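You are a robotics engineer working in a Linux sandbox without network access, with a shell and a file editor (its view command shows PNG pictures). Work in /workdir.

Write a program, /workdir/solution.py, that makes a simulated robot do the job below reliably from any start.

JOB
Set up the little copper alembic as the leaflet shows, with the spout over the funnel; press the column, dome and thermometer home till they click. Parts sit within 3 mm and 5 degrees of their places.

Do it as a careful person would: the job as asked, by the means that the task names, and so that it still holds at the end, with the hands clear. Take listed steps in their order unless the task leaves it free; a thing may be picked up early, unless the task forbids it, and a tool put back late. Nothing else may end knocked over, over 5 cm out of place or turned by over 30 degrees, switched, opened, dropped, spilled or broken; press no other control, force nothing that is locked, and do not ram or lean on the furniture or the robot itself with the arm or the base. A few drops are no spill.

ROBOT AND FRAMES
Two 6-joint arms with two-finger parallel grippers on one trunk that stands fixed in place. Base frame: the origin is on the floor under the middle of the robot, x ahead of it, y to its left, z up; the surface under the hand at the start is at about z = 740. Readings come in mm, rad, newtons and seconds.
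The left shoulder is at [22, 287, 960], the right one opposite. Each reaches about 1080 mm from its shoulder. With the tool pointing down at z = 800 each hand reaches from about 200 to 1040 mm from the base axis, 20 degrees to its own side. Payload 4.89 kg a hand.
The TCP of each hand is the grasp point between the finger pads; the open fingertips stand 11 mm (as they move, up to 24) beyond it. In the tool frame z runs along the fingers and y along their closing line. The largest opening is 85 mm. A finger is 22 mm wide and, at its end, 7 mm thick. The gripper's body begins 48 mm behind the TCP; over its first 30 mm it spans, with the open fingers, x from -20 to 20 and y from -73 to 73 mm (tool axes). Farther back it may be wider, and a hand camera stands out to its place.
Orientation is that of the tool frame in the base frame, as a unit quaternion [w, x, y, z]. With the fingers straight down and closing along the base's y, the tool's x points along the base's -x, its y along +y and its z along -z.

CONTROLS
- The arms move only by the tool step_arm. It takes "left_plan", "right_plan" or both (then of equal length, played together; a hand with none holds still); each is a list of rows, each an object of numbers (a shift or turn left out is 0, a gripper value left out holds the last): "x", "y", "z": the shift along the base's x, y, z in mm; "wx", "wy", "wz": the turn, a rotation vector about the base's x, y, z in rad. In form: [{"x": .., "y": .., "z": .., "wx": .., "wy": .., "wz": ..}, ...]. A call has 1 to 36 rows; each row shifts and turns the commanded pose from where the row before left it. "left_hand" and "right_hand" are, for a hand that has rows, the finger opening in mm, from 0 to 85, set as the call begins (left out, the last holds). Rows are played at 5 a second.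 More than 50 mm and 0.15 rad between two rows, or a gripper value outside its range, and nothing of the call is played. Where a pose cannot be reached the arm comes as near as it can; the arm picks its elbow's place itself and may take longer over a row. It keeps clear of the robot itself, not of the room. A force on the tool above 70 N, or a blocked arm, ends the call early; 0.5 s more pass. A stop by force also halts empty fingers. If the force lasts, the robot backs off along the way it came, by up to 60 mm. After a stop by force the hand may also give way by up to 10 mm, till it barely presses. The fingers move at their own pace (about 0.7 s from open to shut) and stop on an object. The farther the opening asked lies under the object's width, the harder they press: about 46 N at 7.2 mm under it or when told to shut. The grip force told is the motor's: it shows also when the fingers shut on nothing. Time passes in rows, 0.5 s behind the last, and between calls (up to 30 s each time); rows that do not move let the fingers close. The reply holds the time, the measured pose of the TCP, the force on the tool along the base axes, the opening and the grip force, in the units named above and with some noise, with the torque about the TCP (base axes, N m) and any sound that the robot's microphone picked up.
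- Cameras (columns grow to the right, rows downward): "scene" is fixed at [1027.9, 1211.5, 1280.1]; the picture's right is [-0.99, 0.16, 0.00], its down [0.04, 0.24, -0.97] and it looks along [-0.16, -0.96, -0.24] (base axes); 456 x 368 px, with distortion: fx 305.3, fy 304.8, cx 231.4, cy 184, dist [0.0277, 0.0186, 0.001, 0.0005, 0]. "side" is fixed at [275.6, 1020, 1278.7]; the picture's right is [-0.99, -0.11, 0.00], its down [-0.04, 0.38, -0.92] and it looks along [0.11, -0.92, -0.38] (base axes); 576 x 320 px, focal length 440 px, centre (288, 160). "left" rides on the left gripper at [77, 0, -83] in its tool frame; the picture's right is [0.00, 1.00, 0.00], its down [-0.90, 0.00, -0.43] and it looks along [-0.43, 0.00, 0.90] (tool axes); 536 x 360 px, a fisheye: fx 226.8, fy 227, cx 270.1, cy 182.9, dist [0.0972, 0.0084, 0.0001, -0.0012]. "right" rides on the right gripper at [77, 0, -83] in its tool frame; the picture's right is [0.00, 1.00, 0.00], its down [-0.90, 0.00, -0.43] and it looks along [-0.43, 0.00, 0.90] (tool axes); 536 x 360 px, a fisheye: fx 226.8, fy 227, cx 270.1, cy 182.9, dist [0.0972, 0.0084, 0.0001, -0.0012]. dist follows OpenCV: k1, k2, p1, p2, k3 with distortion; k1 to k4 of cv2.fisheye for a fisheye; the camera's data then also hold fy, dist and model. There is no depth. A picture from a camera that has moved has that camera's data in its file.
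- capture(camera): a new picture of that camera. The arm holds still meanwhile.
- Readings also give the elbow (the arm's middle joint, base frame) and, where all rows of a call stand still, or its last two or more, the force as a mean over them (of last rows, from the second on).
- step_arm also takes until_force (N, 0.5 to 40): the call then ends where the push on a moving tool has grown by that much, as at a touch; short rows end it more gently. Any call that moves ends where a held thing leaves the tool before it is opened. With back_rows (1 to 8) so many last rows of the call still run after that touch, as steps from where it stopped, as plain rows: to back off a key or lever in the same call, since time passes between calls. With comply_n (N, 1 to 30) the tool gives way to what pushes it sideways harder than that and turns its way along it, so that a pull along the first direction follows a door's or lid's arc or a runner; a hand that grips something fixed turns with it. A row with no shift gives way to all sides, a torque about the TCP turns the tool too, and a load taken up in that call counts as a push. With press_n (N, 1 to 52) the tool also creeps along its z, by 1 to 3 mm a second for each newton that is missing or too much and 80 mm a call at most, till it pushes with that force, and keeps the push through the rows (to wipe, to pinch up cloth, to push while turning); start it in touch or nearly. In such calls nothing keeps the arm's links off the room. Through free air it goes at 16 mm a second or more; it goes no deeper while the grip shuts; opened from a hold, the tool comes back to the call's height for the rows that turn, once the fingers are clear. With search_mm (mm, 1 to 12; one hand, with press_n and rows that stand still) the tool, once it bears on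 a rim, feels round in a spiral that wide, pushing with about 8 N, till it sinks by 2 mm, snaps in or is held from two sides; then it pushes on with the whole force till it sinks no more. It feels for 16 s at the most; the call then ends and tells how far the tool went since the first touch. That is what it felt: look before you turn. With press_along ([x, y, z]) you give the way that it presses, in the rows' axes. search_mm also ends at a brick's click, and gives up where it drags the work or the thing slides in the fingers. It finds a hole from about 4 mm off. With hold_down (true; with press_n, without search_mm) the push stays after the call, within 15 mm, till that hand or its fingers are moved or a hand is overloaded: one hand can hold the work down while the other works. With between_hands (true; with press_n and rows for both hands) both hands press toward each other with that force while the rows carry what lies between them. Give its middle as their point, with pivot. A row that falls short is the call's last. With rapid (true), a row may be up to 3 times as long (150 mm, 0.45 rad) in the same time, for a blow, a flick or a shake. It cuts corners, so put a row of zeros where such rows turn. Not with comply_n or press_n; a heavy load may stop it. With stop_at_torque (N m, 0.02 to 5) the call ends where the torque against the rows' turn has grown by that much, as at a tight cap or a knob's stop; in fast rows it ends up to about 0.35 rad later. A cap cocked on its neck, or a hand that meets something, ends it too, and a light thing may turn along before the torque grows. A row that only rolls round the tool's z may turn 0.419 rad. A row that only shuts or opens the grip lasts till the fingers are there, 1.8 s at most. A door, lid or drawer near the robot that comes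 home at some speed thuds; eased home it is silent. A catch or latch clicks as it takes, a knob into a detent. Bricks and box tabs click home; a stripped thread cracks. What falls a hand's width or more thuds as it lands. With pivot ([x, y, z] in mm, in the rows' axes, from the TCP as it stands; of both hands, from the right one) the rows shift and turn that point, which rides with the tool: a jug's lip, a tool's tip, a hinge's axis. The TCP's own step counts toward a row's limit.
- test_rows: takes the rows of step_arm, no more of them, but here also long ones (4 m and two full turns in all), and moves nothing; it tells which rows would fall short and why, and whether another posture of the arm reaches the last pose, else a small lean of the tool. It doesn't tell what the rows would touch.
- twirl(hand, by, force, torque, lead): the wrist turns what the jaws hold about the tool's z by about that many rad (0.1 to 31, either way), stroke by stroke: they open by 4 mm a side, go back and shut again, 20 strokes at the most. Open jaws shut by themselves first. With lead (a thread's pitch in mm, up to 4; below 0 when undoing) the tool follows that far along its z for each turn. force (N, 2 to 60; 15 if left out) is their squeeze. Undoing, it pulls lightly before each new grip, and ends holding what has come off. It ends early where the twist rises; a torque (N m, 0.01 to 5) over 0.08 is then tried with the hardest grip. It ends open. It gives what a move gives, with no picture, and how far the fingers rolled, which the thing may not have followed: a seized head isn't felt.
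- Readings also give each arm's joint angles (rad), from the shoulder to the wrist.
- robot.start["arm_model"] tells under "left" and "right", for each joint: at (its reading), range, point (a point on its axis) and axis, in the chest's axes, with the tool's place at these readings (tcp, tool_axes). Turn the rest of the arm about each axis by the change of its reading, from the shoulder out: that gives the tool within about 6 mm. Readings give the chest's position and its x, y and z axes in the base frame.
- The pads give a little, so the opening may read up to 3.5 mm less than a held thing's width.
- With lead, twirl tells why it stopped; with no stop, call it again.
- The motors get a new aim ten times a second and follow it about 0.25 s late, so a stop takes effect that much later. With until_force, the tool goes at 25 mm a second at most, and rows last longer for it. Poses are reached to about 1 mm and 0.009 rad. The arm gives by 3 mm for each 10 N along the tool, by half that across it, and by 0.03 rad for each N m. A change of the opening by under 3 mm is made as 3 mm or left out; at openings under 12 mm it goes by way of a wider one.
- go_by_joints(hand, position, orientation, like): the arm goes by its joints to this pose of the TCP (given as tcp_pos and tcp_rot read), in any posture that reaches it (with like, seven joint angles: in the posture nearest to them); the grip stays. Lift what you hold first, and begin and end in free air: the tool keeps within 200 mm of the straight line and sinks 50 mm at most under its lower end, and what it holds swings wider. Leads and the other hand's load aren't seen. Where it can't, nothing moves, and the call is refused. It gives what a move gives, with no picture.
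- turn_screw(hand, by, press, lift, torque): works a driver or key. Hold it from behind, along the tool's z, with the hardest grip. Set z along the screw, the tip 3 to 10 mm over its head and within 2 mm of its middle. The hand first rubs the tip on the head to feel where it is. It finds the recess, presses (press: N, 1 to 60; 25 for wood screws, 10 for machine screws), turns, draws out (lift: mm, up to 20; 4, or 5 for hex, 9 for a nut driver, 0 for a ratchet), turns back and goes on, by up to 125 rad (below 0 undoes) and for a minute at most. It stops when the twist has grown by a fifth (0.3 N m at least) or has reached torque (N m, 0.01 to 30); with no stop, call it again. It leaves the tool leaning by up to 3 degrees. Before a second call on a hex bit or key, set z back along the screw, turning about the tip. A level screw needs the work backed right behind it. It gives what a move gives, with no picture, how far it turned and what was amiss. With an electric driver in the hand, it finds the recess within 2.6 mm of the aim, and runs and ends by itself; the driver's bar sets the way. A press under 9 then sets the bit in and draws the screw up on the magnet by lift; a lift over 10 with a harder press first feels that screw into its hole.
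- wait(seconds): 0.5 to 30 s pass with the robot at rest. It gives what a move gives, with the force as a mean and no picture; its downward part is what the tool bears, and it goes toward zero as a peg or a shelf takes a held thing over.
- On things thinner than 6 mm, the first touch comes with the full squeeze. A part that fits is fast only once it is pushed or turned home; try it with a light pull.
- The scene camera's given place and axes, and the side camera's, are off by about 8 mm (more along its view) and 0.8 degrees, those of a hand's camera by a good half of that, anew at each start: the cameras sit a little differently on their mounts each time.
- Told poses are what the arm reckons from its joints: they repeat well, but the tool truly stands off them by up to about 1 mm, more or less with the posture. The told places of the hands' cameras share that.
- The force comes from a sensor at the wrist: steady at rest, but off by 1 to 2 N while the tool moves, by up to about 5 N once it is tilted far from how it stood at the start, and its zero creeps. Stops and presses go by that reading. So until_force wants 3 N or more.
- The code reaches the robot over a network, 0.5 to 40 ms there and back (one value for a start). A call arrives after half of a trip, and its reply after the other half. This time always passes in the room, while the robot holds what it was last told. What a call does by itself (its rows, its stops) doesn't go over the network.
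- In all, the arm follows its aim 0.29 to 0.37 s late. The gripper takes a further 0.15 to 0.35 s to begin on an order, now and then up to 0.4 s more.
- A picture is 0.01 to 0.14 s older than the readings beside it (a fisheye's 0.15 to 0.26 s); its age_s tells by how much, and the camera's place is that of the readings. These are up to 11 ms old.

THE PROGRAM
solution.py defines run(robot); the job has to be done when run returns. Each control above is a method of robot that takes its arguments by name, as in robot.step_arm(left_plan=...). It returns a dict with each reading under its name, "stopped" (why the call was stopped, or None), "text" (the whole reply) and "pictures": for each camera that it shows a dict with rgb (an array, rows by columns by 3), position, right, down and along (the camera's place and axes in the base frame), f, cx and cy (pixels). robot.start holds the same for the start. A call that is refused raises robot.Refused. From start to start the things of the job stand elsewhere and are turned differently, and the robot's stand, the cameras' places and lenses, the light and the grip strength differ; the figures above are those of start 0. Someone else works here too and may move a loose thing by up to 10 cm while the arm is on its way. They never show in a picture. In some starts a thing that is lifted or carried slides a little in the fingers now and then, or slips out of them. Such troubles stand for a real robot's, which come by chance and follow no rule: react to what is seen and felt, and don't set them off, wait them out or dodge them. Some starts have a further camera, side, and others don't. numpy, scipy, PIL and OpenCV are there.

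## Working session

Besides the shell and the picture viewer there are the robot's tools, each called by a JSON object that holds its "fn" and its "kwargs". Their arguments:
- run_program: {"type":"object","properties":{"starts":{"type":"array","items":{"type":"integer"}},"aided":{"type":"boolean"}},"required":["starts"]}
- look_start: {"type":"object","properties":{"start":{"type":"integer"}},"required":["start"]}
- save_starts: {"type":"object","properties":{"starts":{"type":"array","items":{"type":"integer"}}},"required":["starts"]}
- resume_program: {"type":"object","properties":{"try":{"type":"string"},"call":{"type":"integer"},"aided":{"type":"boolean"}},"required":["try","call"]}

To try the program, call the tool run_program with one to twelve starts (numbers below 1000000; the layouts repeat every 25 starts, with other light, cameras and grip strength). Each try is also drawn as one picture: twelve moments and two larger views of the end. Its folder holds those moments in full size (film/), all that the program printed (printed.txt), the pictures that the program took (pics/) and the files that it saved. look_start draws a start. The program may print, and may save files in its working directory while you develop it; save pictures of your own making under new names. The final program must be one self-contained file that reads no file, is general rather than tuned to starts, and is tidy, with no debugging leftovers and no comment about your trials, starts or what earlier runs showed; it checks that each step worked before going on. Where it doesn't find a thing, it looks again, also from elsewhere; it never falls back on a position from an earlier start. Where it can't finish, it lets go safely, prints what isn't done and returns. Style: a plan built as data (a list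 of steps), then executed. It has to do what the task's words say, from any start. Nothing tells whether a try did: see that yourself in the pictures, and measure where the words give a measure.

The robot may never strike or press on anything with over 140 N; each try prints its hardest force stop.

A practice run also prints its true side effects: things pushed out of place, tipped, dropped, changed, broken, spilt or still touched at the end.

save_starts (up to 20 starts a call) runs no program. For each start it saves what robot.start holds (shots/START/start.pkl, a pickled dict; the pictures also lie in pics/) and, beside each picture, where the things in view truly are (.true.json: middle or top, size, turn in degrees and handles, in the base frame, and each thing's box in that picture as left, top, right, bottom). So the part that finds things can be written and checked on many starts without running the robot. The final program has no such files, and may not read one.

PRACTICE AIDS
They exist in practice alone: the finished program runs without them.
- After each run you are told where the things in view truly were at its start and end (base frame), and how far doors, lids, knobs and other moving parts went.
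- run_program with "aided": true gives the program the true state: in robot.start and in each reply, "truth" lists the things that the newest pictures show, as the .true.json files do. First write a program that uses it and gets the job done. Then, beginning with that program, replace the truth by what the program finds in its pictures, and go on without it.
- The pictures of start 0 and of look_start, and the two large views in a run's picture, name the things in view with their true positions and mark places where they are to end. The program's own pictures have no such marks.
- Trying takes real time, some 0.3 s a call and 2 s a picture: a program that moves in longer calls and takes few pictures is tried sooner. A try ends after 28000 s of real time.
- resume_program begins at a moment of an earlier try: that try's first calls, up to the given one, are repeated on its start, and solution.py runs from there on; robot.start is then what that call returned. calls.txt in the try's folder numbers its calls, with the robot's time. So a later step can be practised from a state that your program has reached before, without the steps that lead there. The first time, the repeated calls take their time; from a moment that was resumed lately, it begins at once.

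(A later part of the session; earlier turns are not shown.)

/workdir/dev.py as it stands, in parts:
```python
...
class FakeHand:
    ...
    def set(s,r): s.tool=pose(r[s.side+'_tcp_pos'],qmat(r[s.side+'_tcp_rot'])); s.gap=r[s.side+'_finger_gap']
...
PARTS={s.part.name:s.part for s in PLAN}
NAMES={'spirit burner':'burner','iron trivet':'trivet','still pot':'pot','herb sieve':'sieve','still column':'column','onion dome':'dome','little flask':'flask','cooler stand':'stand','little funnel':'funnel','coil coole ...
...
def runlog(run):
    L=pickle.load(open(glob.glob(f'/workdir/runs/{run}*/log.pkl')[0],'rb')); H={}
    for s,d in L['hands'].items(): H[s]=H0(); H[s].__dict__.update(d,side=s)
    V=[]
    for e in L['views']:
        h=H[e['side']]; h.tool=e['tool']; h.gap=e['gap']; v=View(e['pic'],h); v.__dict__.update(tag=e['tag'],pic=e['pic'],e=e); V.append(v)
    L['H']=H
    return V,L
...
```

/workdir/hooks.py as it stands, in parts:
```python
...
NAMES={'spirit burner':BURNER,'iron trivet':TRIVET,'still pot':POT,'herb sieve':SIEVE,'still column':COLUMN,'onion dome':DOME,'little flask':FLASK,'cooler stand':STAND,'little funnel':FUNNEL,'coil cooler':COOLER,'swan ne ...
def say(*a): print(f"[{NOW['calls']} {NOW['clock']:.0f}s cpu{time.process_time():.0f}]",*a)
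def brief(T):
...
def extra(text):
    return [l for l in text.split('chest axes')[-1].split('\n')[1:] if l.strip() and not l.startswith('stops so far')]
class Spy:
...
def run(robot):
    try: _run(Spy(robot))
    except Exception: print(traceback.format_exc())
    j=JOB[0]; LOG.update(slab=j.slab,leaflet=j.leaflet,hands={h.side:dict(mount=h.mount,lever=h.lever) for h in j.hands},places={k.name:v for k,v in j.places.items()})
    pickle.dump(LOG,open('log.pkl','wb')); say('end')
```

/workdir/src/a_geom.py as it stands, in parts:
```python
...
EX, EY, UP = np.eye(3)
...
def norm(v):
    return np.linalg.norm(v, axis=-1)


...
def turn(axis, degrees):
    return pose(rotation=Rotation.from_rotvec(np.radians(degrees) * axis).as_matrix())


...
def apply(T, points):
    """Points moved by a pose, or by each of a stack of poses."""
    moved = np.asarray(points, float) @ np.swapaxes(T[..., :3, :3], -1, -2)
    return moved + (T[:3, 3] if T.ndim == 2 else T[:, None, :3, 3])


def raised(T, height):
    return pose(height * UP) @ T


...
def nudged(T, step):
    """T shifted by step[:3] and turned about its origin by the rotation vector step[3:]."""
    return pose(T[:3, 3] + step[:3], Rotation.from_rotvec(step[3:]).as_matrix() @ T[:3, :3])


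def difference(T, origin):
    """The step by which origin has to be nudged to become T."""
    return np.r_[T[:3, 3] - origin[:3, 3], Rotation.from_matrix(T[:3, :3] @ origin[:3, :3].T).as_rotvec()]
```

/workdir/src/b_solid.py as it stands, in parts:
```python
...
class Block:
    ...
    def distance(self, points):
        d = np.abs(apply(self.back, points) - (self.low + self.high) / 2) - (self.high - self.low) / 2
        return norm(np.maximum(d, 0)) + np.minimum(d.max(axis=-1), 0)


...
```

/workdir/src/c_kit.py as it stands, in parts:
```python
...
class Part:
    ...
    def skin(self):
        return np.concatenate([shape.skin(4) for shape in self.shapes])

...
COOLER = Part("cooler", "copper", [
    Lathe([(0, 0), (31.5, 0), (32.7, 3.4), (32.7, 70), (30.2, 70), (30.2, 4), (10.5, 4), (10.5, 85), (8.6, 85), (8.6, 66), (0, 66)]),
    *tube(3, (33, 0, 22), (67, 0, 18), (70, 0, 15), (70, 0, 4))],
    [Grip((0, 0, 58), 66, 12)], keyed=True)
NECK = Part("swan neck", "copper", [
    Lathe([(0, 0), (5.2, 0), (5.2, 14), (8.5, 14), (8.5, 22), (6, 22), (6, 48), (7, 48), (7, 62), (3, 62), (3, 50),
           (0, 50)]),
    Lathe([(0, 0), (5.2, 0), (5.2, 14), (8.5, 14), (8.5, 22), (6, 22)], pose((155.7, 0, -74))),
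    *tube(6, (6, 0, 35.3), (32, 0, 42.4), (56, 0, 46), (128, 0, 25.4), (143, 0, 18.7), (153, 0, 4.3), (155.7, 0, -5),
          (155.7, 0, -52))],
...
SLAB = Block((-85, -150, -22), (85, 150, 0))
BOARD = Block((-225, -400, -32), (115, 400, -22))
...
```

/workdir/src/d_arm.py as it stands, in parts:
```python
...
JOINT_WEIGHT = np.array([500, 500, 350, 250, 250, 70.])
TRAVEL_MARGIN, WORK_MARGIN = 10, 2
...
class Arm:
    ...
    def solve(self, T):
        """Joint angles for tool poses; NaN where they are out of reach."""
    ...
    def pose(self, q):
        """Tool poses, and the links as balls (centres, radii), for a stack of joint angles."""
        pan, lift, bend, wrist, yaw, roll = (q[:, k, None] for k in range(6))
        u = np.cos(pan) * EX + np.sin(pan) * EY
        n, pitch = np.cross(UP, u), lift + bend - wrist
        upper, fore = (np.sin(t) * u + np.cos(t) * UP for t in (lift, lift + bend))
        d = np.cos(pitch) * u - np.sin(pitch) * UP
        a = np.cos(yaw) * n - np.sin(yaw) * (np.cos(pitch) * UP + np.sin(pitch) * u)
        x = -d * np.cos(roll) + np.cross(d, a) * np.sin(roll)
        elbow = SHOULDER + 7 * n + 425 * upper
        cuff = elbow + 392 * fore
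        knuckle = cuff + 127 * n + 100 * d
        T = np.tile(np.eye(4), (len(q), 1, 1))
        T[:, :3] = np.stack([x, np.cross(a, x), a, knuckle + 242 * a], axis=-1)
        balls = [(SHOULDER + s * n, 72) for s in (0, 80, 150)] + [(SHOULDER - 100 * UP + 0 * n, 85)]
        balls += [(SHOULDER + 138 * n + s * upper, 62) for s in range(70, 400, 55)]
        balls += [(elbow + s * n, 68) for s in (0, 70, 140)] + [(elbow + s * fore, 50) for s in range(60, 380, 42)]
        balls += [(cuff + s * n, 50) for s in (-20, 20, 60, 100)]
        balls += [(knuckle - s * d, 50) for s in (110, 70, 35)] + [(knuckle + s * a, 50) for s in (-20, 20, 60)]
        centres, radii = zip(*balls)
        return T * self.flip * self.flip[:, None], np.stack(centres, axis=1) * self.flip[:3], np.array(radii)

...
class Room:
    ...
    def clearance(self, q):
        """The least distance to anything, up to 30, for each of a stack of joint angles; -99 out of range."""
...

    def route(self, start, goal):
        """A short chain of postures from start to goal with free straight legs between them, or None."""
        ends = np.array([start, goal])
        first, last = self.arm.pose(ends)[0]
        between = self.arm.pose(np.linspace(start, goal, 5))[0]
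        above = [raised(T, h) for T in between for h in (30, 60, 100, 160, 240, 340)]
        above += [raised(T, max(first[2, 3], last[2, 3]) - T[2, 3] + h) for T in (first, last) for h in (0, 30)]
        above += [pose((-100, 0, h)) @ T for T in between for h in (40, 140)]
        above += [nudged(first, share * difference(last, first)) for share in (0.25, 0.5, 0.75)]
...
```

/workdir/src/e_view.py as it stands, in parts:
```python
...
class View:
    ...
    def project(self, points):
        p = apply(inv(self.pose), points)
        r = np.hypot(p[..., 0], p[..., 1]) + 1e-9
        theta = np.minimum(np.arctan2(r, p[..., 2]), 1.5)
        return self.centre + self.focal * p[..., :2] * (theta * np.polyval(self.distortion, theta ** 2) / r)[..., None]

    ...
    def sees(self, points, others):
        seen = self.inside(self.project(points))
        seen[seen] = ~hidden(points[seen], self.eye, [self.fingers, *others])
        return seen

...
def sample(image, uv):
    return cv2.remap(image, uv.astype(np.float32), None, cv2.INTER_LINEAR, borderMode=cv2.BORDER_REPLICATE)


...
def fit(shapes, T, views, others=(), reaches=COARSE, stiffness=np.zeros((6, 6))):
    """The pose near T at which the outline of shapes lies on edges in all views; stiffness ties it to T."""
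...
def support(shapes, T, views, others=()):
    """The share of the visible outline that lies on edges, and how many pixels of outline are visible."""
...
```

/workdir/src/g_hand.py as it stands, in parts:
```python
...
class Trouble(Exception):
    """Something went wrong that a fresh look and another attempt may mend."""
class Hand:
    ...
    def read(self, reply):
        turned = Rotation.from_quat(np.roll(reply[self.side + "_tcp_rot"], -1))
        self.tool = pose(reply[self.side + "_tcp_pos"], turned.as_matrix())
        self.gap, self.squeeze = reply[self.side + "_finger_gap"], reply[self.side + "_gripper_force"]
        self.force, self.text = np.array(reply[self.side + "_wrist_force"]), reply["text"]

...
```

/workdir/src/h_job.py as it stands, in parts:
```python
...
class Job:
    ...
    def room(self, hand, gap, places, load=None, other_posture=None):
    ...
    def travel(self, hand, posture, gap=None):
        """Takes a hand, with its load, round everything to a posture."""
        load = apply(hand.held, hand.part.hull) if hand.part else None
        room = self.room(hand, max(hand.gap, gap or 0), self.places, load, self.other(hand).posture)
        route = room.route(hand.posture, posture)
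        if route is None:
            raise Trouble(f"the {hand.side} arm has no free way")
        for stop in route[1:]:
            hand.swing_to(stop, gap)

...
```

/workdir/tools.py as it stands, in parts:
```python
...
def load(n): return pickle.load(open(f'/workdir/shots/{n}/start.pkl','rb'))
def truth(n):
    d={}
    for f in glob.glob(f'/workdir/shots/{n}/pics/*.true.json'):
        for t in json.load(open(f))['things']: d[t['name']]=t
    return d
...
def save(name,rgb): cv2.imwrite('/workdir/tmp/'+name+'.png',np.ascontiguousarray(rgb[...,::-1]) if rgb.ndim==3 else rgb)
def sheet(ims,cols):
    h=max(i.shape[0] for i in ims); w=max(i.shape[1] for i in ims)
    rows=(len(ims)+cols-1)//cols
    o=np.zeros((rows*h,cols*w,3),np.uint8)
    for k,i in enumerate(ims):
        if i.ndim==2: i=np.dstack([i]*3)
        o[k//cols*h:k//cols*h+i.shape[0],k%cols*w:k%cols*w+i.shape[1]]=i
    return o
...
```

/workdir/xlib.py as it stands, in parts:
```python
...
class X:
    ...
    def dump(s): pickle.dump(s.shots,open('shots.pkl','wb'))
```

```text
truly, at the end (base frame, mm): spirit burner middle [759.0, 197.0, 761.0], turned 87.0 degrees; iron trivet middle [407.0, 108.0, 781.0], turned 95.0 degrees; still pot middle [456.0, 279.0, 791.0], turned -74.0 degrees; herb sieve middle [599.0, -90.0, 769.0], turned -61.0 degrees; cooler stand middle [1002.0, -159.0, 803.0], turned -27.0 degrees; coil cooler middle [1073.0, -303.0, 786.0], turned -84.0 degrees; little flask middle [829.0, -211.0, 781.0], turned -49.0 degrees; little funnel middle [893.0, -179.0, 768.0], turned 139.0 degrees; swan neck middle [695.0, -193.0, 819.0], turned -45.0 degrees; still column middle [558.0, 151.0, 776.0], turned -153.0 degrees; onion dome middle [499.0, -2.0, 793.0], turned -1.0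 degrees; still thermometer middle [1008.0, -372.0, 754.0], turned 77.0 degrees; alembic work board middle [721.0, -57.0, 790.0], turned -45.0 degrees; stone slab middle [760.0, -18.0, 764.0], turned -45.0 degrees
[38 119s cpu5] slab [760.3 -18.1 772.6] [array([  4.7,   1.3, -13.5,   0.5,   0. ,   0.2]), array([-2.4,  4.2,  0.5, -0.2, -0. ,  0.4])]
[38 119s cpu5] end

start 38: the program ran to its end; ended at 121 s after 38 calls; force stops 0; side effects: none; picture: runs/010_start38/film.png
truly, at the start (base frame, mm): spirit burner middle [676.0, -6.0, 761.0], turned -150.0 degrees; iron trivet middle [410.0, 304.0, 781.0], turned -26.0 degrees; still pot middle [593.0, 241.0, 795.0], turned 2.0 degrees; herb sieve middle [388.0, 56.0, 769.0], turned 4.0 degrees; cooler stand middle [609.0, -317.0, 803.0], turned -72.0 degrees; coil cooler middle [590.0, -460.0, 792.0], turned 102.0 degrees; little flask middle [464.0, -437.0, 781.0], turned -31.0 degrees; little funnel middle [332.0, -372.0, 768.0], turned 68.0 degrees; swan neck middle [355.0, -128.0, 819.0], turned -90.0 degrees; still column middle [463.0, 155.0, 776.0], turned -91.0 degrees; onion dome middle [318.0, 174.0, 793.0], turned 0.0 degrees; still thermometer middle [362.0, -251.0, 764.0], turned 76.0 degrees; alembic leaflet middle [818.0, -309.0, 873.0], turned -82.0 degrees; stone slab middle [525.0, -50.0, 764.0], turned -90.0 degrees; alembic work board middle [470.0, -50.0, 790.0], turned -90.0 degrees; little blue t-shirt middle [786.0, 333.0, 775.0], its own corners (two of the hem, then the upper outer ends) [[711.0, 334.0, 742.0], [777.0, 340.0, 741.0], [839.0, 241.0, 741.0], [728.0, 415.0, 741.0]], the middle of its top edge [876.0, 310.0, 742.0], 21% lying open
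truly, at the end (base frame, mm): spirit burner middle [676.0, -6.0, 761.0], turned -150.0 degrees; iron trivet middle [410.0, 304.0, 781.0], turned -26.0 degrees; still pot middle [593.0, 241.0, 795.0], turned 2.0 degrees; herb sieve middle [388.0, 56.0, 769.0], turned 4.0 degrees; cooler stand middle [609.0, -317.0, 803.0], turned -72.0 degrees; coil cooler middle [590.0, -460.0, 792.0], turned 102.0 degrees; little flask middle [464.0, -437.0, 781.0], turned -31.0 degrees; little funnel middle [332.0, -372.0, 768.0], turned 68.0 degrees; swan neck middle [355.0, -128.0, 819.0], turned -90.0 degrees; still column middle [463.0, 155.0, 776.0], turned -91.0 degrees; onion dome middle [318.0, 174.0, 793.0], turned 0.0 degrees; still thermometer middle [362.0, -251.0, 764.0], turned 76.0 degrees; alembic work board middle [470.0, -50.0, 790.0], turned -90.0 degrees; stone slab middle [525.0, -50.0, 764.0], turned -90.0 degrees
[38 121s cpu5] slab [524.9 -49.5 772.2] [array([ 1.6, -1.8,  6.2, -0.2, -0.1, -0. ]), array([-1.9, -0.8, -3.2, -0.1, -0.3, -0.4])]
[38 121s cpu5] end

start 44: the program ran to its end; ended at 128 s after 39 calls; force stops 0; side effects: none; picture: runs/010_start44/film.png
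truly, at the start (base frame, mm): spirit burner middle [629.0, 72.0, 761.0], turned -146.0 degrees; iron trivet middle [346.0, 408.0, 780.0], turned 77.0 degrees; still pot middle [480.0, 394.0, 795.0], turned -11.0 degrees; herb sieve middle [338.0, 69.0, 769.0], turned 162.0 degrees; cooler stand middle [530.0, -225.0, 803.0], turned -90.0 degrees; coil cooler middle [473.0, -421.0, 789.0], turned 128.0 degrees; little flask middle [325.0, -337.0, 781.0], turned -124.0 degrees; little funnel middle [240.0, -219.0, 758.0], turned -12.0 degrees; swan neck middle [305.0, -78.0, 819.0], turned -90.0 degrees; still column middle [435.0, 215.0, 776.0], turned -90.0 degrees; onion dome middle [293.0, 239.0, 793.0], turned -143.0 degrees; still thermometer middle [334.0, -196.0, 764.0], turned 0.0 degrees; alembic leaflet middle [755.0, -235.0, 873.0], turned -84.0 degrees; little blue t-shirt middle [736.0, 383.0, 775.0], its own corners (two of the hem, then the upper outer ends) [[661.0, 384.0, 742.0], [727.0, 390.0, 741.0], [789.0, 291.0, 741.0], [678.0, 465.0, 741.0]], the middle of its top edge [826.0, 360.0, 742.0], 21% lying open; stone slab middle [475.0, 0.0, 764.0], turned -90.0 degrees; alembic work board middle [420.0, 0.0, 790.0], turned -90.0 degrees
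truly, at the end (base frame, mm): spirit burner middle [629.0, 72.0, 761.0], turned -146.0 degrees; iron trivet middle [346.0, 408.0, 780.0], turned 77.0 degrees; still pot middle [480.0, 394.0, 795.0], turned -11.0 degrees; herb sieve middle [338.0, 69.0, 769.0], turned 162.0 degrees; cooler stand middle [530.0, -225.0, 803.0], turned -90.0 degrees; coil cooler middle [473.0, -421.0, 789.0], turned 128.0 degrees; little flask middle [325.0, -337.0, 781.0], turned -124.0 degrees; little funnel middle [240.0, -219.0, 758.0], turned -12.0 degrees; swan neck middle [305.0, -78.0, 819.0], turned -90.0 degrees; still column middle [435.0, 215.0, 776.0], turned -90.0 degrees; onion dome middle [293.0, 239.0, 793.0], turned -143.0 degrees; still thermometer middle [334.0, -196.0, 764.0], turned 0.0 degrees; alembic work board middle [420.0, 0.0, 790.0], turned -90.0 degrees; stone slab middle [475.0, 0.0, 764.0], turned -90.0 degrees; alembic leaflet middle [755.0, -235.0, 873.0], turned -84.0 degrees
[4 15s cpu3]    robot: ['head pan, tilt: [0.026, 1.042]'] at [495.0, 40.1, 931.6] gap 85.1 of 21 rows /survey
[5 20s cpu3]    robot: ['head pan, tilt: [0.026, 1.042]'] at [495.2, 39.1, 931.5] gap 85.1 of 21 rows /survey
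[7 25s cpu3]    robot: ['head pan, tilt: [0.026, 1.042]'] at [437.3, 29.7, 931.0] gap 85.1 of 21 rows /survey
[9 29s cpu3]    robot: ['head pan, tilt: [0.026, 1.042]'] at [428.8, -14.5, 931.9] gap 85.1 of 16 rows /survey
[11 34s cpu3]    robot: ['head pan, tilt: [0.026, 1.042]'] at [397.7, 166.7, 951.0] gap 85.1 of 17 rows /survey
[13 41s cpu3]    robot: ['head pan, tilt: [0.026, 1.042]'] at [445.3, 261.1, 991.7] gap 85.1 of 34 rows /survey
[15 48s cpu3]    robot: ['head pan, tilt: [0.026, 1.042]'] at [549.8, 345.4, 950.6] gap 85.1 of 27 rows /survey
[17 52s cpu3]    robot: ['head pan, tilt: [0.026, 1.042]'] at [399.9, 433.7, 950.6] gap 85.1 of 21 rows /survey
[19 58s cpu3]    robot: ['head pan, tilt: [0.026, 1.042]'] at [270.4, 320.4, 1060.0] gap 85.1 of 22 rows /survey
[20 63s cpu3]    robot: ['head pan, tilt: [0.026, 1.042]'] at [464.6, -43.4, 930.6] gap 85.1 of 21 rows /survey
[22 70s cpu3]    robot: ['head pan, tilt: [0.026, 1.042]'] at [471.2, 1.4, 935.5] gap 85.1 of 33 rows /survey
[24 77s cpu4]    robot: ['head pan, tilt: [0.026, 1.042]'] at [472.1, 1.3, 935.5] gap 85.1 of 28 rows /survey
[25 83s cpu4]    robot: ['head pan, tilt: [0.026, 1.042]'] at [473.8, 1.6, 935.8] gap 85.1 of 28 rows /survey
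[27 88s cpu4]    robot: ['head pan, tilt: [0.026, 1.042]'] at [454.6, -4.9, 931.7] gap 85.1 of 19 rows /survey
[28 92s cpu4]    robot: ['head pan, tilt: [0.026, 1.042]'] at [431.5, -14.9, 930.1] gap 85.1 of 19 rows /survey
[30 98s cpu4]    robot: ['head pan, tilt: [0.026, 1.042]'] at [354.5, -184.0, 949.7] gap 85.1 of 22 rows /survey
[32 102s cpu4]    robot: ['head pan, tilt: [0.026, 1.042]'] at [386.4, -217.6, 966.6] gap 85.1 of 20 rows /survey
[33 107s cpu4]    robot: ['head pan, tilt: [0.026, 1.042]'] at [414.4, -254.8, 989.7] gap 85.1 of 20 rows /survey
[35 114s cpu4]    robot: ['head pan, tilt: [0.026, 1.042]'] at [446.6, -251.5, 985.9] gap 85.1 of 28 rows /survey
[36 120s cpu4]    robot: ['head pan, tilt: [0.026, 1.042]'] at [480.3, -250.5, 980.4] gap 85.1 of 28 rows /survey
[38 128s cpu4]    robot: ['head pan, tilt: [0.026, 1.042]'] at [345.3, -300.1, 980.7] gap 85.1 of 34 rows /survey
[39 128s cpu5] slab [474.4  -0.4 772.1] [array([-4.7, -0.6, -8.5, -0. ,  0.2, -0. ]), array([-5.5,  2.4, -2.4, -0. ,  0.1,  0.1])]
[39 128s cpu5] end

start 48: the program ran to its end; ended at 0 s after 0 calls; force stops 0; side effects: none; picture: runs/010_start48/film.png
truly, at the start (base frame, mm): spirit burner middle [599.0, 263.0, 769.0], turned 108.0 degrees; iron trivet middle [400.0, 419.0, 781.0], turned -112.0 degrees; still pot middle [537.0, 390.0, 795.0], turned -96.0 degrees; herb sieve middle [305.0, 160.0, 769.0], turned -90.0 degrees; cooler stand middle [638.0, 94.0, 793.0], turned 134.0 degrees; coil cooler middle [522.0, -377.0, 787.0], turned -64.0 degrees; little flask middle [382.0, -152.0, 781.0], turned -8.0 degrees; little funnel middle [398.0, -222.0, 768.0], turned 33.0 degrees; swan neck middle [305.0, -28.0, 819.0], turned -90.0 degrees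; still column middle [442.0, 271.0, 776.0], turned -81.0 degrees; onion dome middle [315.0, 257.0, 793.0], turned -90.0 degrees; still thermometer middle [317.0, -295.0, 764.0], turned -49.0 degrees; stone slab middle [475.0, 50.0, 764.0], turned -90.0 degrees; alembic leaflet middle [719.0, -221.0, 873.0], turned -89.0 degrees; alembic work board middle [420.0, 50.0, 790.0], turned -90.0 degrees; little blue t-shirt middle [736.0, 433.0, 775.0], its own corners (two of the hem, then the upper outer ends) [[661.0, 434.0, 742.0], [727.0, 440.0, 741.0], [789.0, 341.0, 741.0], [678.0, 515.0, 741.0]], the middle of its top edge [826.0, 410.0, 742.0], 21% lying open
truly, at the end (base frame, mm): spirit burner middle [599.0, 263.0, 769.0], turned 108.0 degrees; iron trivet middle [400.0, 419.0, 781.0], turned -112.0 degrees; still pot middle [537.0, 390.0, 795.0], turned -96.0 degrees; herb sieve middle [305.0, 160.0, 769.0], turned -90.0 degrees; cooler stand middle [638.0, 94.0, 793.0], turned 134.0 degrees; coil cooler middle [522.0, -377.0, 787.0], turned -64.0 degrees; little flask middle [382.0, -152.0, 781.0], turned -8.0 degrees; little funnel middle [398.0, -222.0, 768.0], turned 33.0 degrees; swan neck middle [305.0, -28.0, 819.0], turned -90.0 degrees; still column middle [442.0, 271.0, 776.0], turned -81.0 degrees; onion dome middle [315.0, 257.0, 793.0], turned -90.0 degrees; still thermometer middle [317.0, -295.0, 764.0], turned -49.0 degrees; stone slab middle [475.0, 50.0, 764.0], turned -90.0 degrees; alembic leaflet middle [719.0, -221.0, 873.0], turned -89.0 degrees; alembic work board middle [420.0, 50.0, 790.0], turned -90.0 degrees; little blue t-shirt middle [736.0, 433.0, 775.0], its own corners (two of the hem, then the upper outer ends) [[661.0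, 434.0, 742.0], [727.0, 440.0, 741.0], [789.0, 341.0, 741.0], [678.0, 515.0, 741.0]], the middle of its top edge [826.0, 410.0, 742.0], 21% lying open
Traceback (most recent call last):
  File "solution.py", line 978, in run
    try: _run(Spy(robot))
         ~~~~^^^^^^^^^^^^
  File "solution.py", line 985, in _run
    j=Job(robot); j.survey()
                  ~~~~~~~~^^
  File "solution.py", line 968, in g
    try: r=f(self,*a,**k)
           ~^^^^^^^^^^^^^
  File "solution.py", line 825, in survey
    self.park(self.other(hand))
    ~~~~~~~~~^^^^^^^^^^^^^^^^^^
  File "solution.py", line 795, in park
    self.travel(hand, hand.arm.home)
    ~~~~~~~~~~~^^^^^^^^^^^^^^^^^^^^^
  File "solution.py", line 789, in travel
    raise Trouble(f"the {hand.side} arm has no free way")
<run_path>.Trouble: the right arm has no free way

[0 0s cpu6] end

start 49: the program ran to its end; ended at 129 s after 41 calls; force stops 0; side effects: none; picture: runs/010_start49/film.png
truly, at the start (base frame, mm): spirit burner middle [658.0, 113.0, 766.0], turned -110.0 degrees; iron trivet middle [414.0, 407.0, 781.0], turned -52.0 degrees; still pot middle [571.0, 465.0, 793.0], turned -6.0 degrees; herb sieve middle [292.0, 116.0, 767.0], turned -90.0 degrees; cooler stand middle [521.0, -385.0, 793.0], turned -102.0 degrees; coil cooler middle [534.0, -236.0, 792.0], turned 71.0 degrees; little flask middle [394.0, -374.0, 776.0], turned 14.0 degrees; little funnel middle [346.0, -302.0, 768.0], turned 101.0 degrees; swan neck middle [355.0, -28.0, 819.0], turned -90.0 degrees; still column middle [485.0, 265.0, 776.0], turned -90.0 degrees; onion dome middle [323.0, 254.0, 793.0], turned -38.0 degrees; still thermometer middle [421.0, -232.0, 764.0], turned -171.0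 degrees; little blue t-shirt middle [786.0, 433.0, 775.0], its own corners (two of the hem, then the upper outer ends) [[711.0, 434.0, 742.0], [777.0, 440.0, 741.0], [839.0, 341.0, 741.0], [728.0, 515.0, 741.0]], the middle of its top edge [876.0, 410.0, 742.0], 21% lying open; stone slab middle [525.0, 50.0, 764.0], turned -90.0 degrees; alembic leaflet middle [832.0, -129.0, 873.0], turned -100.0 degrees; alembic work board middle [470.0, 50.0, 790.0], turned -90.0 degrees
truly, at the end (base frame, mm): spirit burner middle [658.0, 113.0, 766.0], turned -110.0 degrees; iron trivet middle [414.0, 407.0, 781.0], turned -52.0 degrees; still pot middle [571.0, 465.0, 793.0], turned -6.0 degrees; herb sieve middle [292.0, 116.0, 767.0], turned -90.0 degrees; cooler stand middle [521.0, -385.0, 793.0], turned -102.0 degrees; coil cooler middle [534.0, -236.0, 792.0], turned 71.0 degrees; little flask middle [394.0, -374.0, 776.0], turned 14.0 degrees; little funnel middle [346.0, -302.0, 768.0], turned 101.0 degrees; swan neck middle [355.0, -28.0, 819.0], turned -90.0 degrees; still column middle [485.0, 265.0, 776.0], turned -90.0 degrees; onion dome middle [323.0, 254.0, 793.0], turned -38.0 degrees; still thermometer middle [421.0, -232.0, 764.0], turned -171.0 degrees; alembic work board middle [470.0, 50.0, 790.0], turned -90.0 degrees; stone slab middle [525.0, 50.0, 764.0], turned -90.0 degrees
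[41 129s cpu5] slab [525.1  50.1 771.9] [array([ 3.2, -1.6, -5.3,  0.2, -0.2,  0.2]), array([-0.9, -0. ,  2.6, -0.4, -0.2,  0.4])]
[41 129s cpu5] end
```

```bash
cd /workdir && python - <<'E'
s=open('src/d_arm.py').read()
a=s.index("    def route(self")
s=s[:a]+'''    def route(self, start, goal, margin, spread):
        """A short chain of postures from start to goal with free straight legs between them, or None."""
        ends = np.array([start, goal])
        first, last = self.arm.pose(ends)[0]
        between = self.arm.pose(np.linspace(start, goal, 5))[0]
        stops = [raised(T, h) for T in between for h in (30, 60, 100, 160, 240, 340)]
        stops += [raised(T, max(first[2, 3], last[2, 3]) - T[2, 3] + h) for T in (first, last) for h in (0, 30)]
        stops += [pose((-100, 0, h)) @ T for T in between for h in (40, 140)]
        stops += [nudged(first, share * difference(last, first)) for share in (0.25, 0.5, 0.75)]
        scatter = np.random.default_rng(spread).normal(size=(70, 6)) * spread / JOINT_WEIGHT
        nodes = np.r_[self.arm.solve(np.array(stops)), np.linspace(start, goal, 70) + scatter, [self.arm.home]]
        nodes = np.r_[ends, nodes[self.clearance(nodes) > margin]]
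        length, slack = norm((nodes[:, None] - nodes) * JOINT_WEIGHT), self.clearance(nodes)
        cost, free = length + 30, set()
        for _ in range(400):
            before = shortest_path(cost, indices=1, return_predecessors=True)[1]
            if before[0] < 0:
                break
            chain = [0]
            while chain[-1] != 1:
                chain.append(before[chain[-1]])
            for a, b in zip(chain, chain[1:]):
                if (a, b) not in free:
                    count = int(length[a, b] / 12) + 3
                    gain = np.linspace(0, 0.06 * length[a, b], count)
                    needed = np.minimum(np.minimum(slack[a] + gain, slack[b] + gain[::-1]), margin) - 1
                    if (self.clearance(np.linspace(nodes[a], nodes[b], count)) < needed).any():
                        cost[a, b] = cost[b, a] = np.inf
                        break
                    free.add((a, b))
            else:
                return nodes[chain]
        return None
'''
s=s.replace("[(elbow + s * n, 68) for","[(elbow + s * n, 63) for")
s=s.replace("goal, margin, spread)","goal, margin, detour)").replace("default_rng(spread).normal(size=(70, 6)) * spread","default_rng(detour).normal(size=(70, 6)) * detour")
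open('src/d_arm.py','w').write(s)
s=open('src/h_job.py').read()
s=s.replace('''        route = room.route(hand.posture, posture)
        if route is None:
            raise Trouble(f"the {hand.side} arm has no free way")
''','''        for margin, detour in [(TRAVEL_MARGIN, 130), (6, 70), (4, 200), (WORK_MARGIN, 100)]:
            route = room.route(hand.posture, posture, margin, detour)
            if route is not None:
                break
        else:
            raise Trouble(f"the {hand.side} arm has no free way")
''')
open('src/h_job.py','w').write(s)
s=open('hooks.py').read()
s=s.replace('''def say(*a): print(f"[{NOW['calls']} {NOW['clock']:.0f}s cpu{time.process_time():.0f}]",*a)''','''LOGF=open('log.txt','w')
def say(*a,loud=False):
    for f in [LOGF]+[None]*loud: print(f"[{NOW['calls']} {NOW['clock']:.0f}s cpu{time.process_time():.0f}]",*a,file=f,flush=True)''')
s=s.replace("not l.startswith('stops so far')","not l.startswith(('stops so far','head pan'))").replace("say('end')","say('end',loud=True)")
open('hooks.py','w').write(s)
E
cat > tmp/v1.py <<'E'
exec(open('/workdir/dev.py').read())
ims=[]
for r in sys.argv[1:]:
    V,L=runlog('010_start'+r)
    ims+=[V[k].pic['rgb'] for k in (5,6,13)]
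save('a',sheet(ims,3))
E
rm -f tmp/a.png; python tmp/v1.py 30 37 49
```

```text
(no output)
```

View /workdir/tmp/a.png

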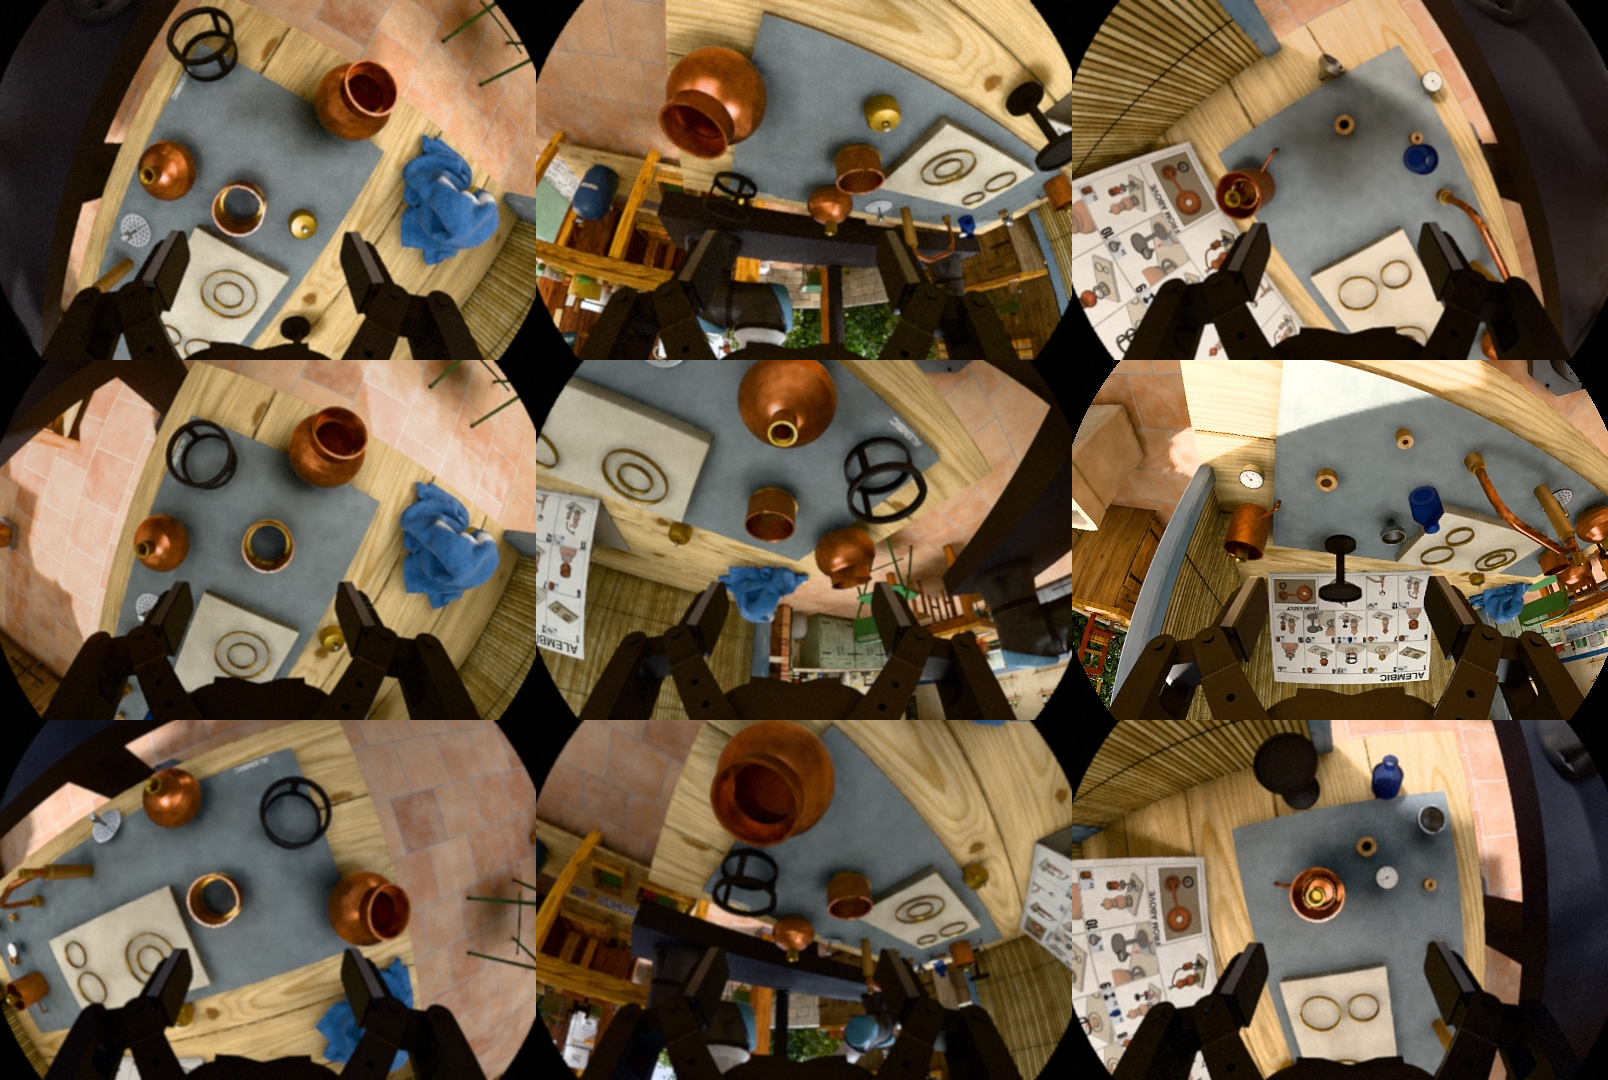

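```bash
cd /workdir && cat >> dev.py <<'E'
def truth_pose(part,t):
    c=np.array(t['centre'],float); h=np.ptp(part.skin[:,2])
    if part is NECK: return pose(c)@turn(UP,t['yaw'])@pose((-78.5,0,6.5))
    if part is COOLER: return pose(c)@turn(UP,t['yaw']-90)@pose((-20.5,0,-42.5))
    return pose(c-[0,0,h/2])
def refposes(run):
    import os
    f=f'/workdir/tmp/ref_{run}.pkl'
    if os.path.exists(f): return pickle.load(open(f,'rb'))
    V,L=runlog(run); V=[v for v in V if v.tag=='/survey']; P={}
    tr={**truth(int(run.split('start')[1])%25)}
    for n,k in NAMES.items():
        part=PARTS[k]; t=tr[n]; T=truth_pose(part,t); c=np.array(t['centre'],float)
        if t['tilt']>2:
            C=[fit(part.shapes,pose(c)@turn(np.array([np.cos(a),np.sin(a),0]),t['tilt'])@pose(-c)@T,V,(),(4,3,2,1.4,1)) for a in np.arange(12)*np.pi/6]
            T=max(C,key=lambda U:support(part.shapes,U,V)[0])
        P[k]=T
    for k in P: P[k]=fit(PARTS[k].shapes,P[k],V,[(PARTS[j].shapes,P[j]) for j in P if j!=k])
    pickle.dump(P,open(f,'wb')); return P
SURVEYS=['010_start%d'%n for n in (26,27,28,30,32,34,35,37,38,44,49)]
E
cat > tmp/col.py <<'E'
exec(open('/workdir/dev.py').read())
S={}
for run in SURVEYS:
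    V,L=runlog(run); P=refposes(run); slab=L['slab']; allt=[(PARTS[j].shapes,P[j]) for j in P]
    print(run,[(k[:4],round(support(PARTS[k].shapes,P[k],V,[(PARTS[j].shapes,P[j]) for j in P if j!=k])[0],2).item()) for k in P])
    g=np.stack(np.meshgrid(np.arange(-265,400,10),np.arange(-515,520,10),[0.]),-1).reshape(-1,3).astype(float)
    ins=SLAB.distance(g-[0,0,10])<-5; inb=(BOARD.distance(g-[0,0,27])<-4)&(SLAB.distance(g-[0,0,10])>25); inw=(BOARD.distance(g-[0,0,27])>10)&(g[:,0]<150)
    for v in V:
        lg=np.log(v.rgb+8)
        def cols(p,oth): 
            p=p[v.sees(p,oth)]; return sample(lg,v.project(p)[None])[0] if len(p) else np.zeros((0,3))
        b=cols(apply(slab,g[inb]-[0,0,22]),allt); ref=np.median(b,0)
        S.setdefault('ref',[]).append(ref[None])
        for k,c in [('board',b),('slab',cols(apply(slab,g[ins]),allt)),('wood',cols(apply(slab,g[inw]-[0,0,32]),allt))]+[(k,cols(apply(P[k],PARTS[k].skin[::3]),allt)) for k in P if norm(P[k][:3,3]-v.eye)<450]:
            S.setdefault(k,[]).append(c-ref)
M=np.array([[1,-1,0],[0,1,-1],[0,1,0]]).T
im=np.zeros((600,1200,3),np.uint8); ims=[]
for k,c in S.items():
    c=np.concatenate(c)@M; print(k.ljust(12),len(c),*[np.percentile(c[:,i],[10,50,90]) for i in range(3)])
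pickle.dump(S,open('tmp/cols.pkl','wb'))
E
time python tmp/col.py
```

```text
010_start26 [('burn', 0.74), ('triv', 0.66), ('pot', 0.69), ('siev', 0.7), ('colu', 0.68), ('dome', 0.68), ('flas', 0.72), ('stan', 0.68), ('funn', 0.7), ('cool', 0.64), ('swan', 0.61), ('ther', 0.65)]
010_start27 [('burn', 0.74), ('triv', 0.7), ('pot', 0.68), ('siev', 0.73), ('colu', 0.7), ('dome', 0.69), ('flas', 0.73), ('stan', 0.66), ('funn', 0.63), ('cool', 0.67), ('swan', 0.61), ('ther', 0.57)]
010_start28 [('burn', 0.74), ('triv', 0.68), ('pot', 0.7), ('siev', 0.74), ('colu', 0.67), ('dome', 0.7), ('flas', 0.74), ('stan', 0.68), ('funn', 0.67), ('cool', 0.66), ('swan', 0.62), ('ther', 0.71)]
010_start30 [('burn', 0.71), ('triv', 0.63), ('pot', 0.63), ('siev', 0.7), ('colu', 0.63), ('dome', 0.66), ('flas', 0.72), ('stan', 0.65), ('funn', 0.62), ('cool', 0.64), ('swan', 0.59), ('ther', 0.61)]
010_start32 [('burn', 0.72), ('triv', 0.67), ('pot', 0.67), ('siev', 0.72), ('colu', 0.66), ('dome', 0.66), ('flas', 0.74), ('stan', 0.67), ('funn', 0.62), ('cool', 0.7), ('swan', 0.63), ('ther', 0.67)]
010_start34 [('burn', 0.67), ('triv', 0.68), ('pot', 0.67), ('siev', 0.67), ('colu', 0.64), ('dome', 0.71), ('flas', 0.71), ('stan', 0.64), ('funn', 0.58), ('cool', 0.64), ('swan', 0.58), ('ther', 0.59)]
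010_start35 [('burn', 0.65), ('triv', 0.61), ('pot', 0.65), ('siev', 0.66), ('colu', 0.6), ('dome', 0.66), ('flas', 0.72), ('stan', 0.65), ('funn', 0.54), ('cool', 0.65), ('swan', 0.58), ('ther', 0.64)]
010_start37 [('burn', 0.74), ('triv', 0.66), ('pot', 0.67), ('siev', 0.71), ('colu', 0.65), ('dome', 0.71), ('flas', 0.74), ('stan', 0.68), ('funn', 0.68), ('cool', 0.67), ('swan', 0.59), ('ther', 0.71)]
010_start38 [('burn', 0.74), ('triv', 0.64), ('pot', 0.67), ('siev', 0.62), ('colu', 0.65), ('dome', 0.66), ('flas', 0.72), ('stan', 0.67), ('funn', 0.58), ('cool', 0.65), ('swan', 0.61), ('ther', 0.58)]
010_start44 [('burn', 0.74), ('triv', 0.7), ('pot', 0.71), ('siev', 0.72), ('colu', 0.69), ('dome', 0.69), ('flas', 0.75), ('stan', 0.65), ('funn', 0.64), ('cool', 0.67), ('swan', 0.6), ('ther', 0.64)]
010_start49 [('burn', 0.65), ('triv', 0.63), ('pot', 0.59), ('siev', 0.6), ('colu', 0.57), ('dome', 0.63), ('flas', 0.67), ('stan', 0.6), ('funn', 0.59), ('cool', 0.64), ('swan', 0.54), ('ther', 0.63)]
ref          176 [-0.08 -0.05 -0.01] [-0.    0.02  0.08] [4.55 4.75 4.91]
board        149372 [-0.03 -0.    0.06] [-0.02 -0.    0.09] [-0.4   0.    0.26]
slab         60258 [0.09 0.12 0.22] [0.09 0.12 0.44] [-0.08  0.41  0.57]
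wood         81416 [0.11 0.22 0.3 ] [0.11 0.35 0.57] [-0.14  0.38  0.69]
burner       9673 [0.19 0.34 0.44] [0.39 1.28 2.11] [-0.56 -0.2   0.28]
trivet       12878 [0.01 0.29 0.5 ] [-0.    0.35  0.83] [-2.01 -1.26 -0.28]
pot          27085 [0.37 0.71 1.29] [0.27 1.04 1.7 ] [-1.69 -0.71 -0.07]
sieve        8460 [0.03 0.06 0.15] [-0.02  0.01  0.12] [-0.4   0.14  0.44]
column       29006 [0.25 0.6  0.95] [0.26 0.97 1.55] [-1.47 -0.83 -0.12]
dome         22778 [0.31 0.61 0.79] [0.31 1.01 1.67] [-1.12 -0.62  0.04]
funnel       5896 [0.02 0.11 0.26] [-0.    0.11  0.47] [-1.02 -0.28  0.49]
swan neck    14090 [0.27 0.5  0.73] [0.26 1.07 1.72] [-0.92 -0.49  0.11]
flask        7603 [-0.81 -0.13  0.21] [-1.   -0.57 -0.09] [-1.65 -1.07 -0.13]
stand        22240 [0.04 0.25 0.43] [0.03 0.31 0.67] [-2.14 -1.56 -0.63]
thermometer  2331 [0.03 0.06 0.16] [-0.01  0.03  0.22] [-0.48  0.48  0.74]
cooler       13393 [0.35 0.65 1.14] [0.15 0.99 1.62] [-2.25 -0.89 -0.34]
real	3m3.690s
user	3m3.492s
sys	0m0.348s
```

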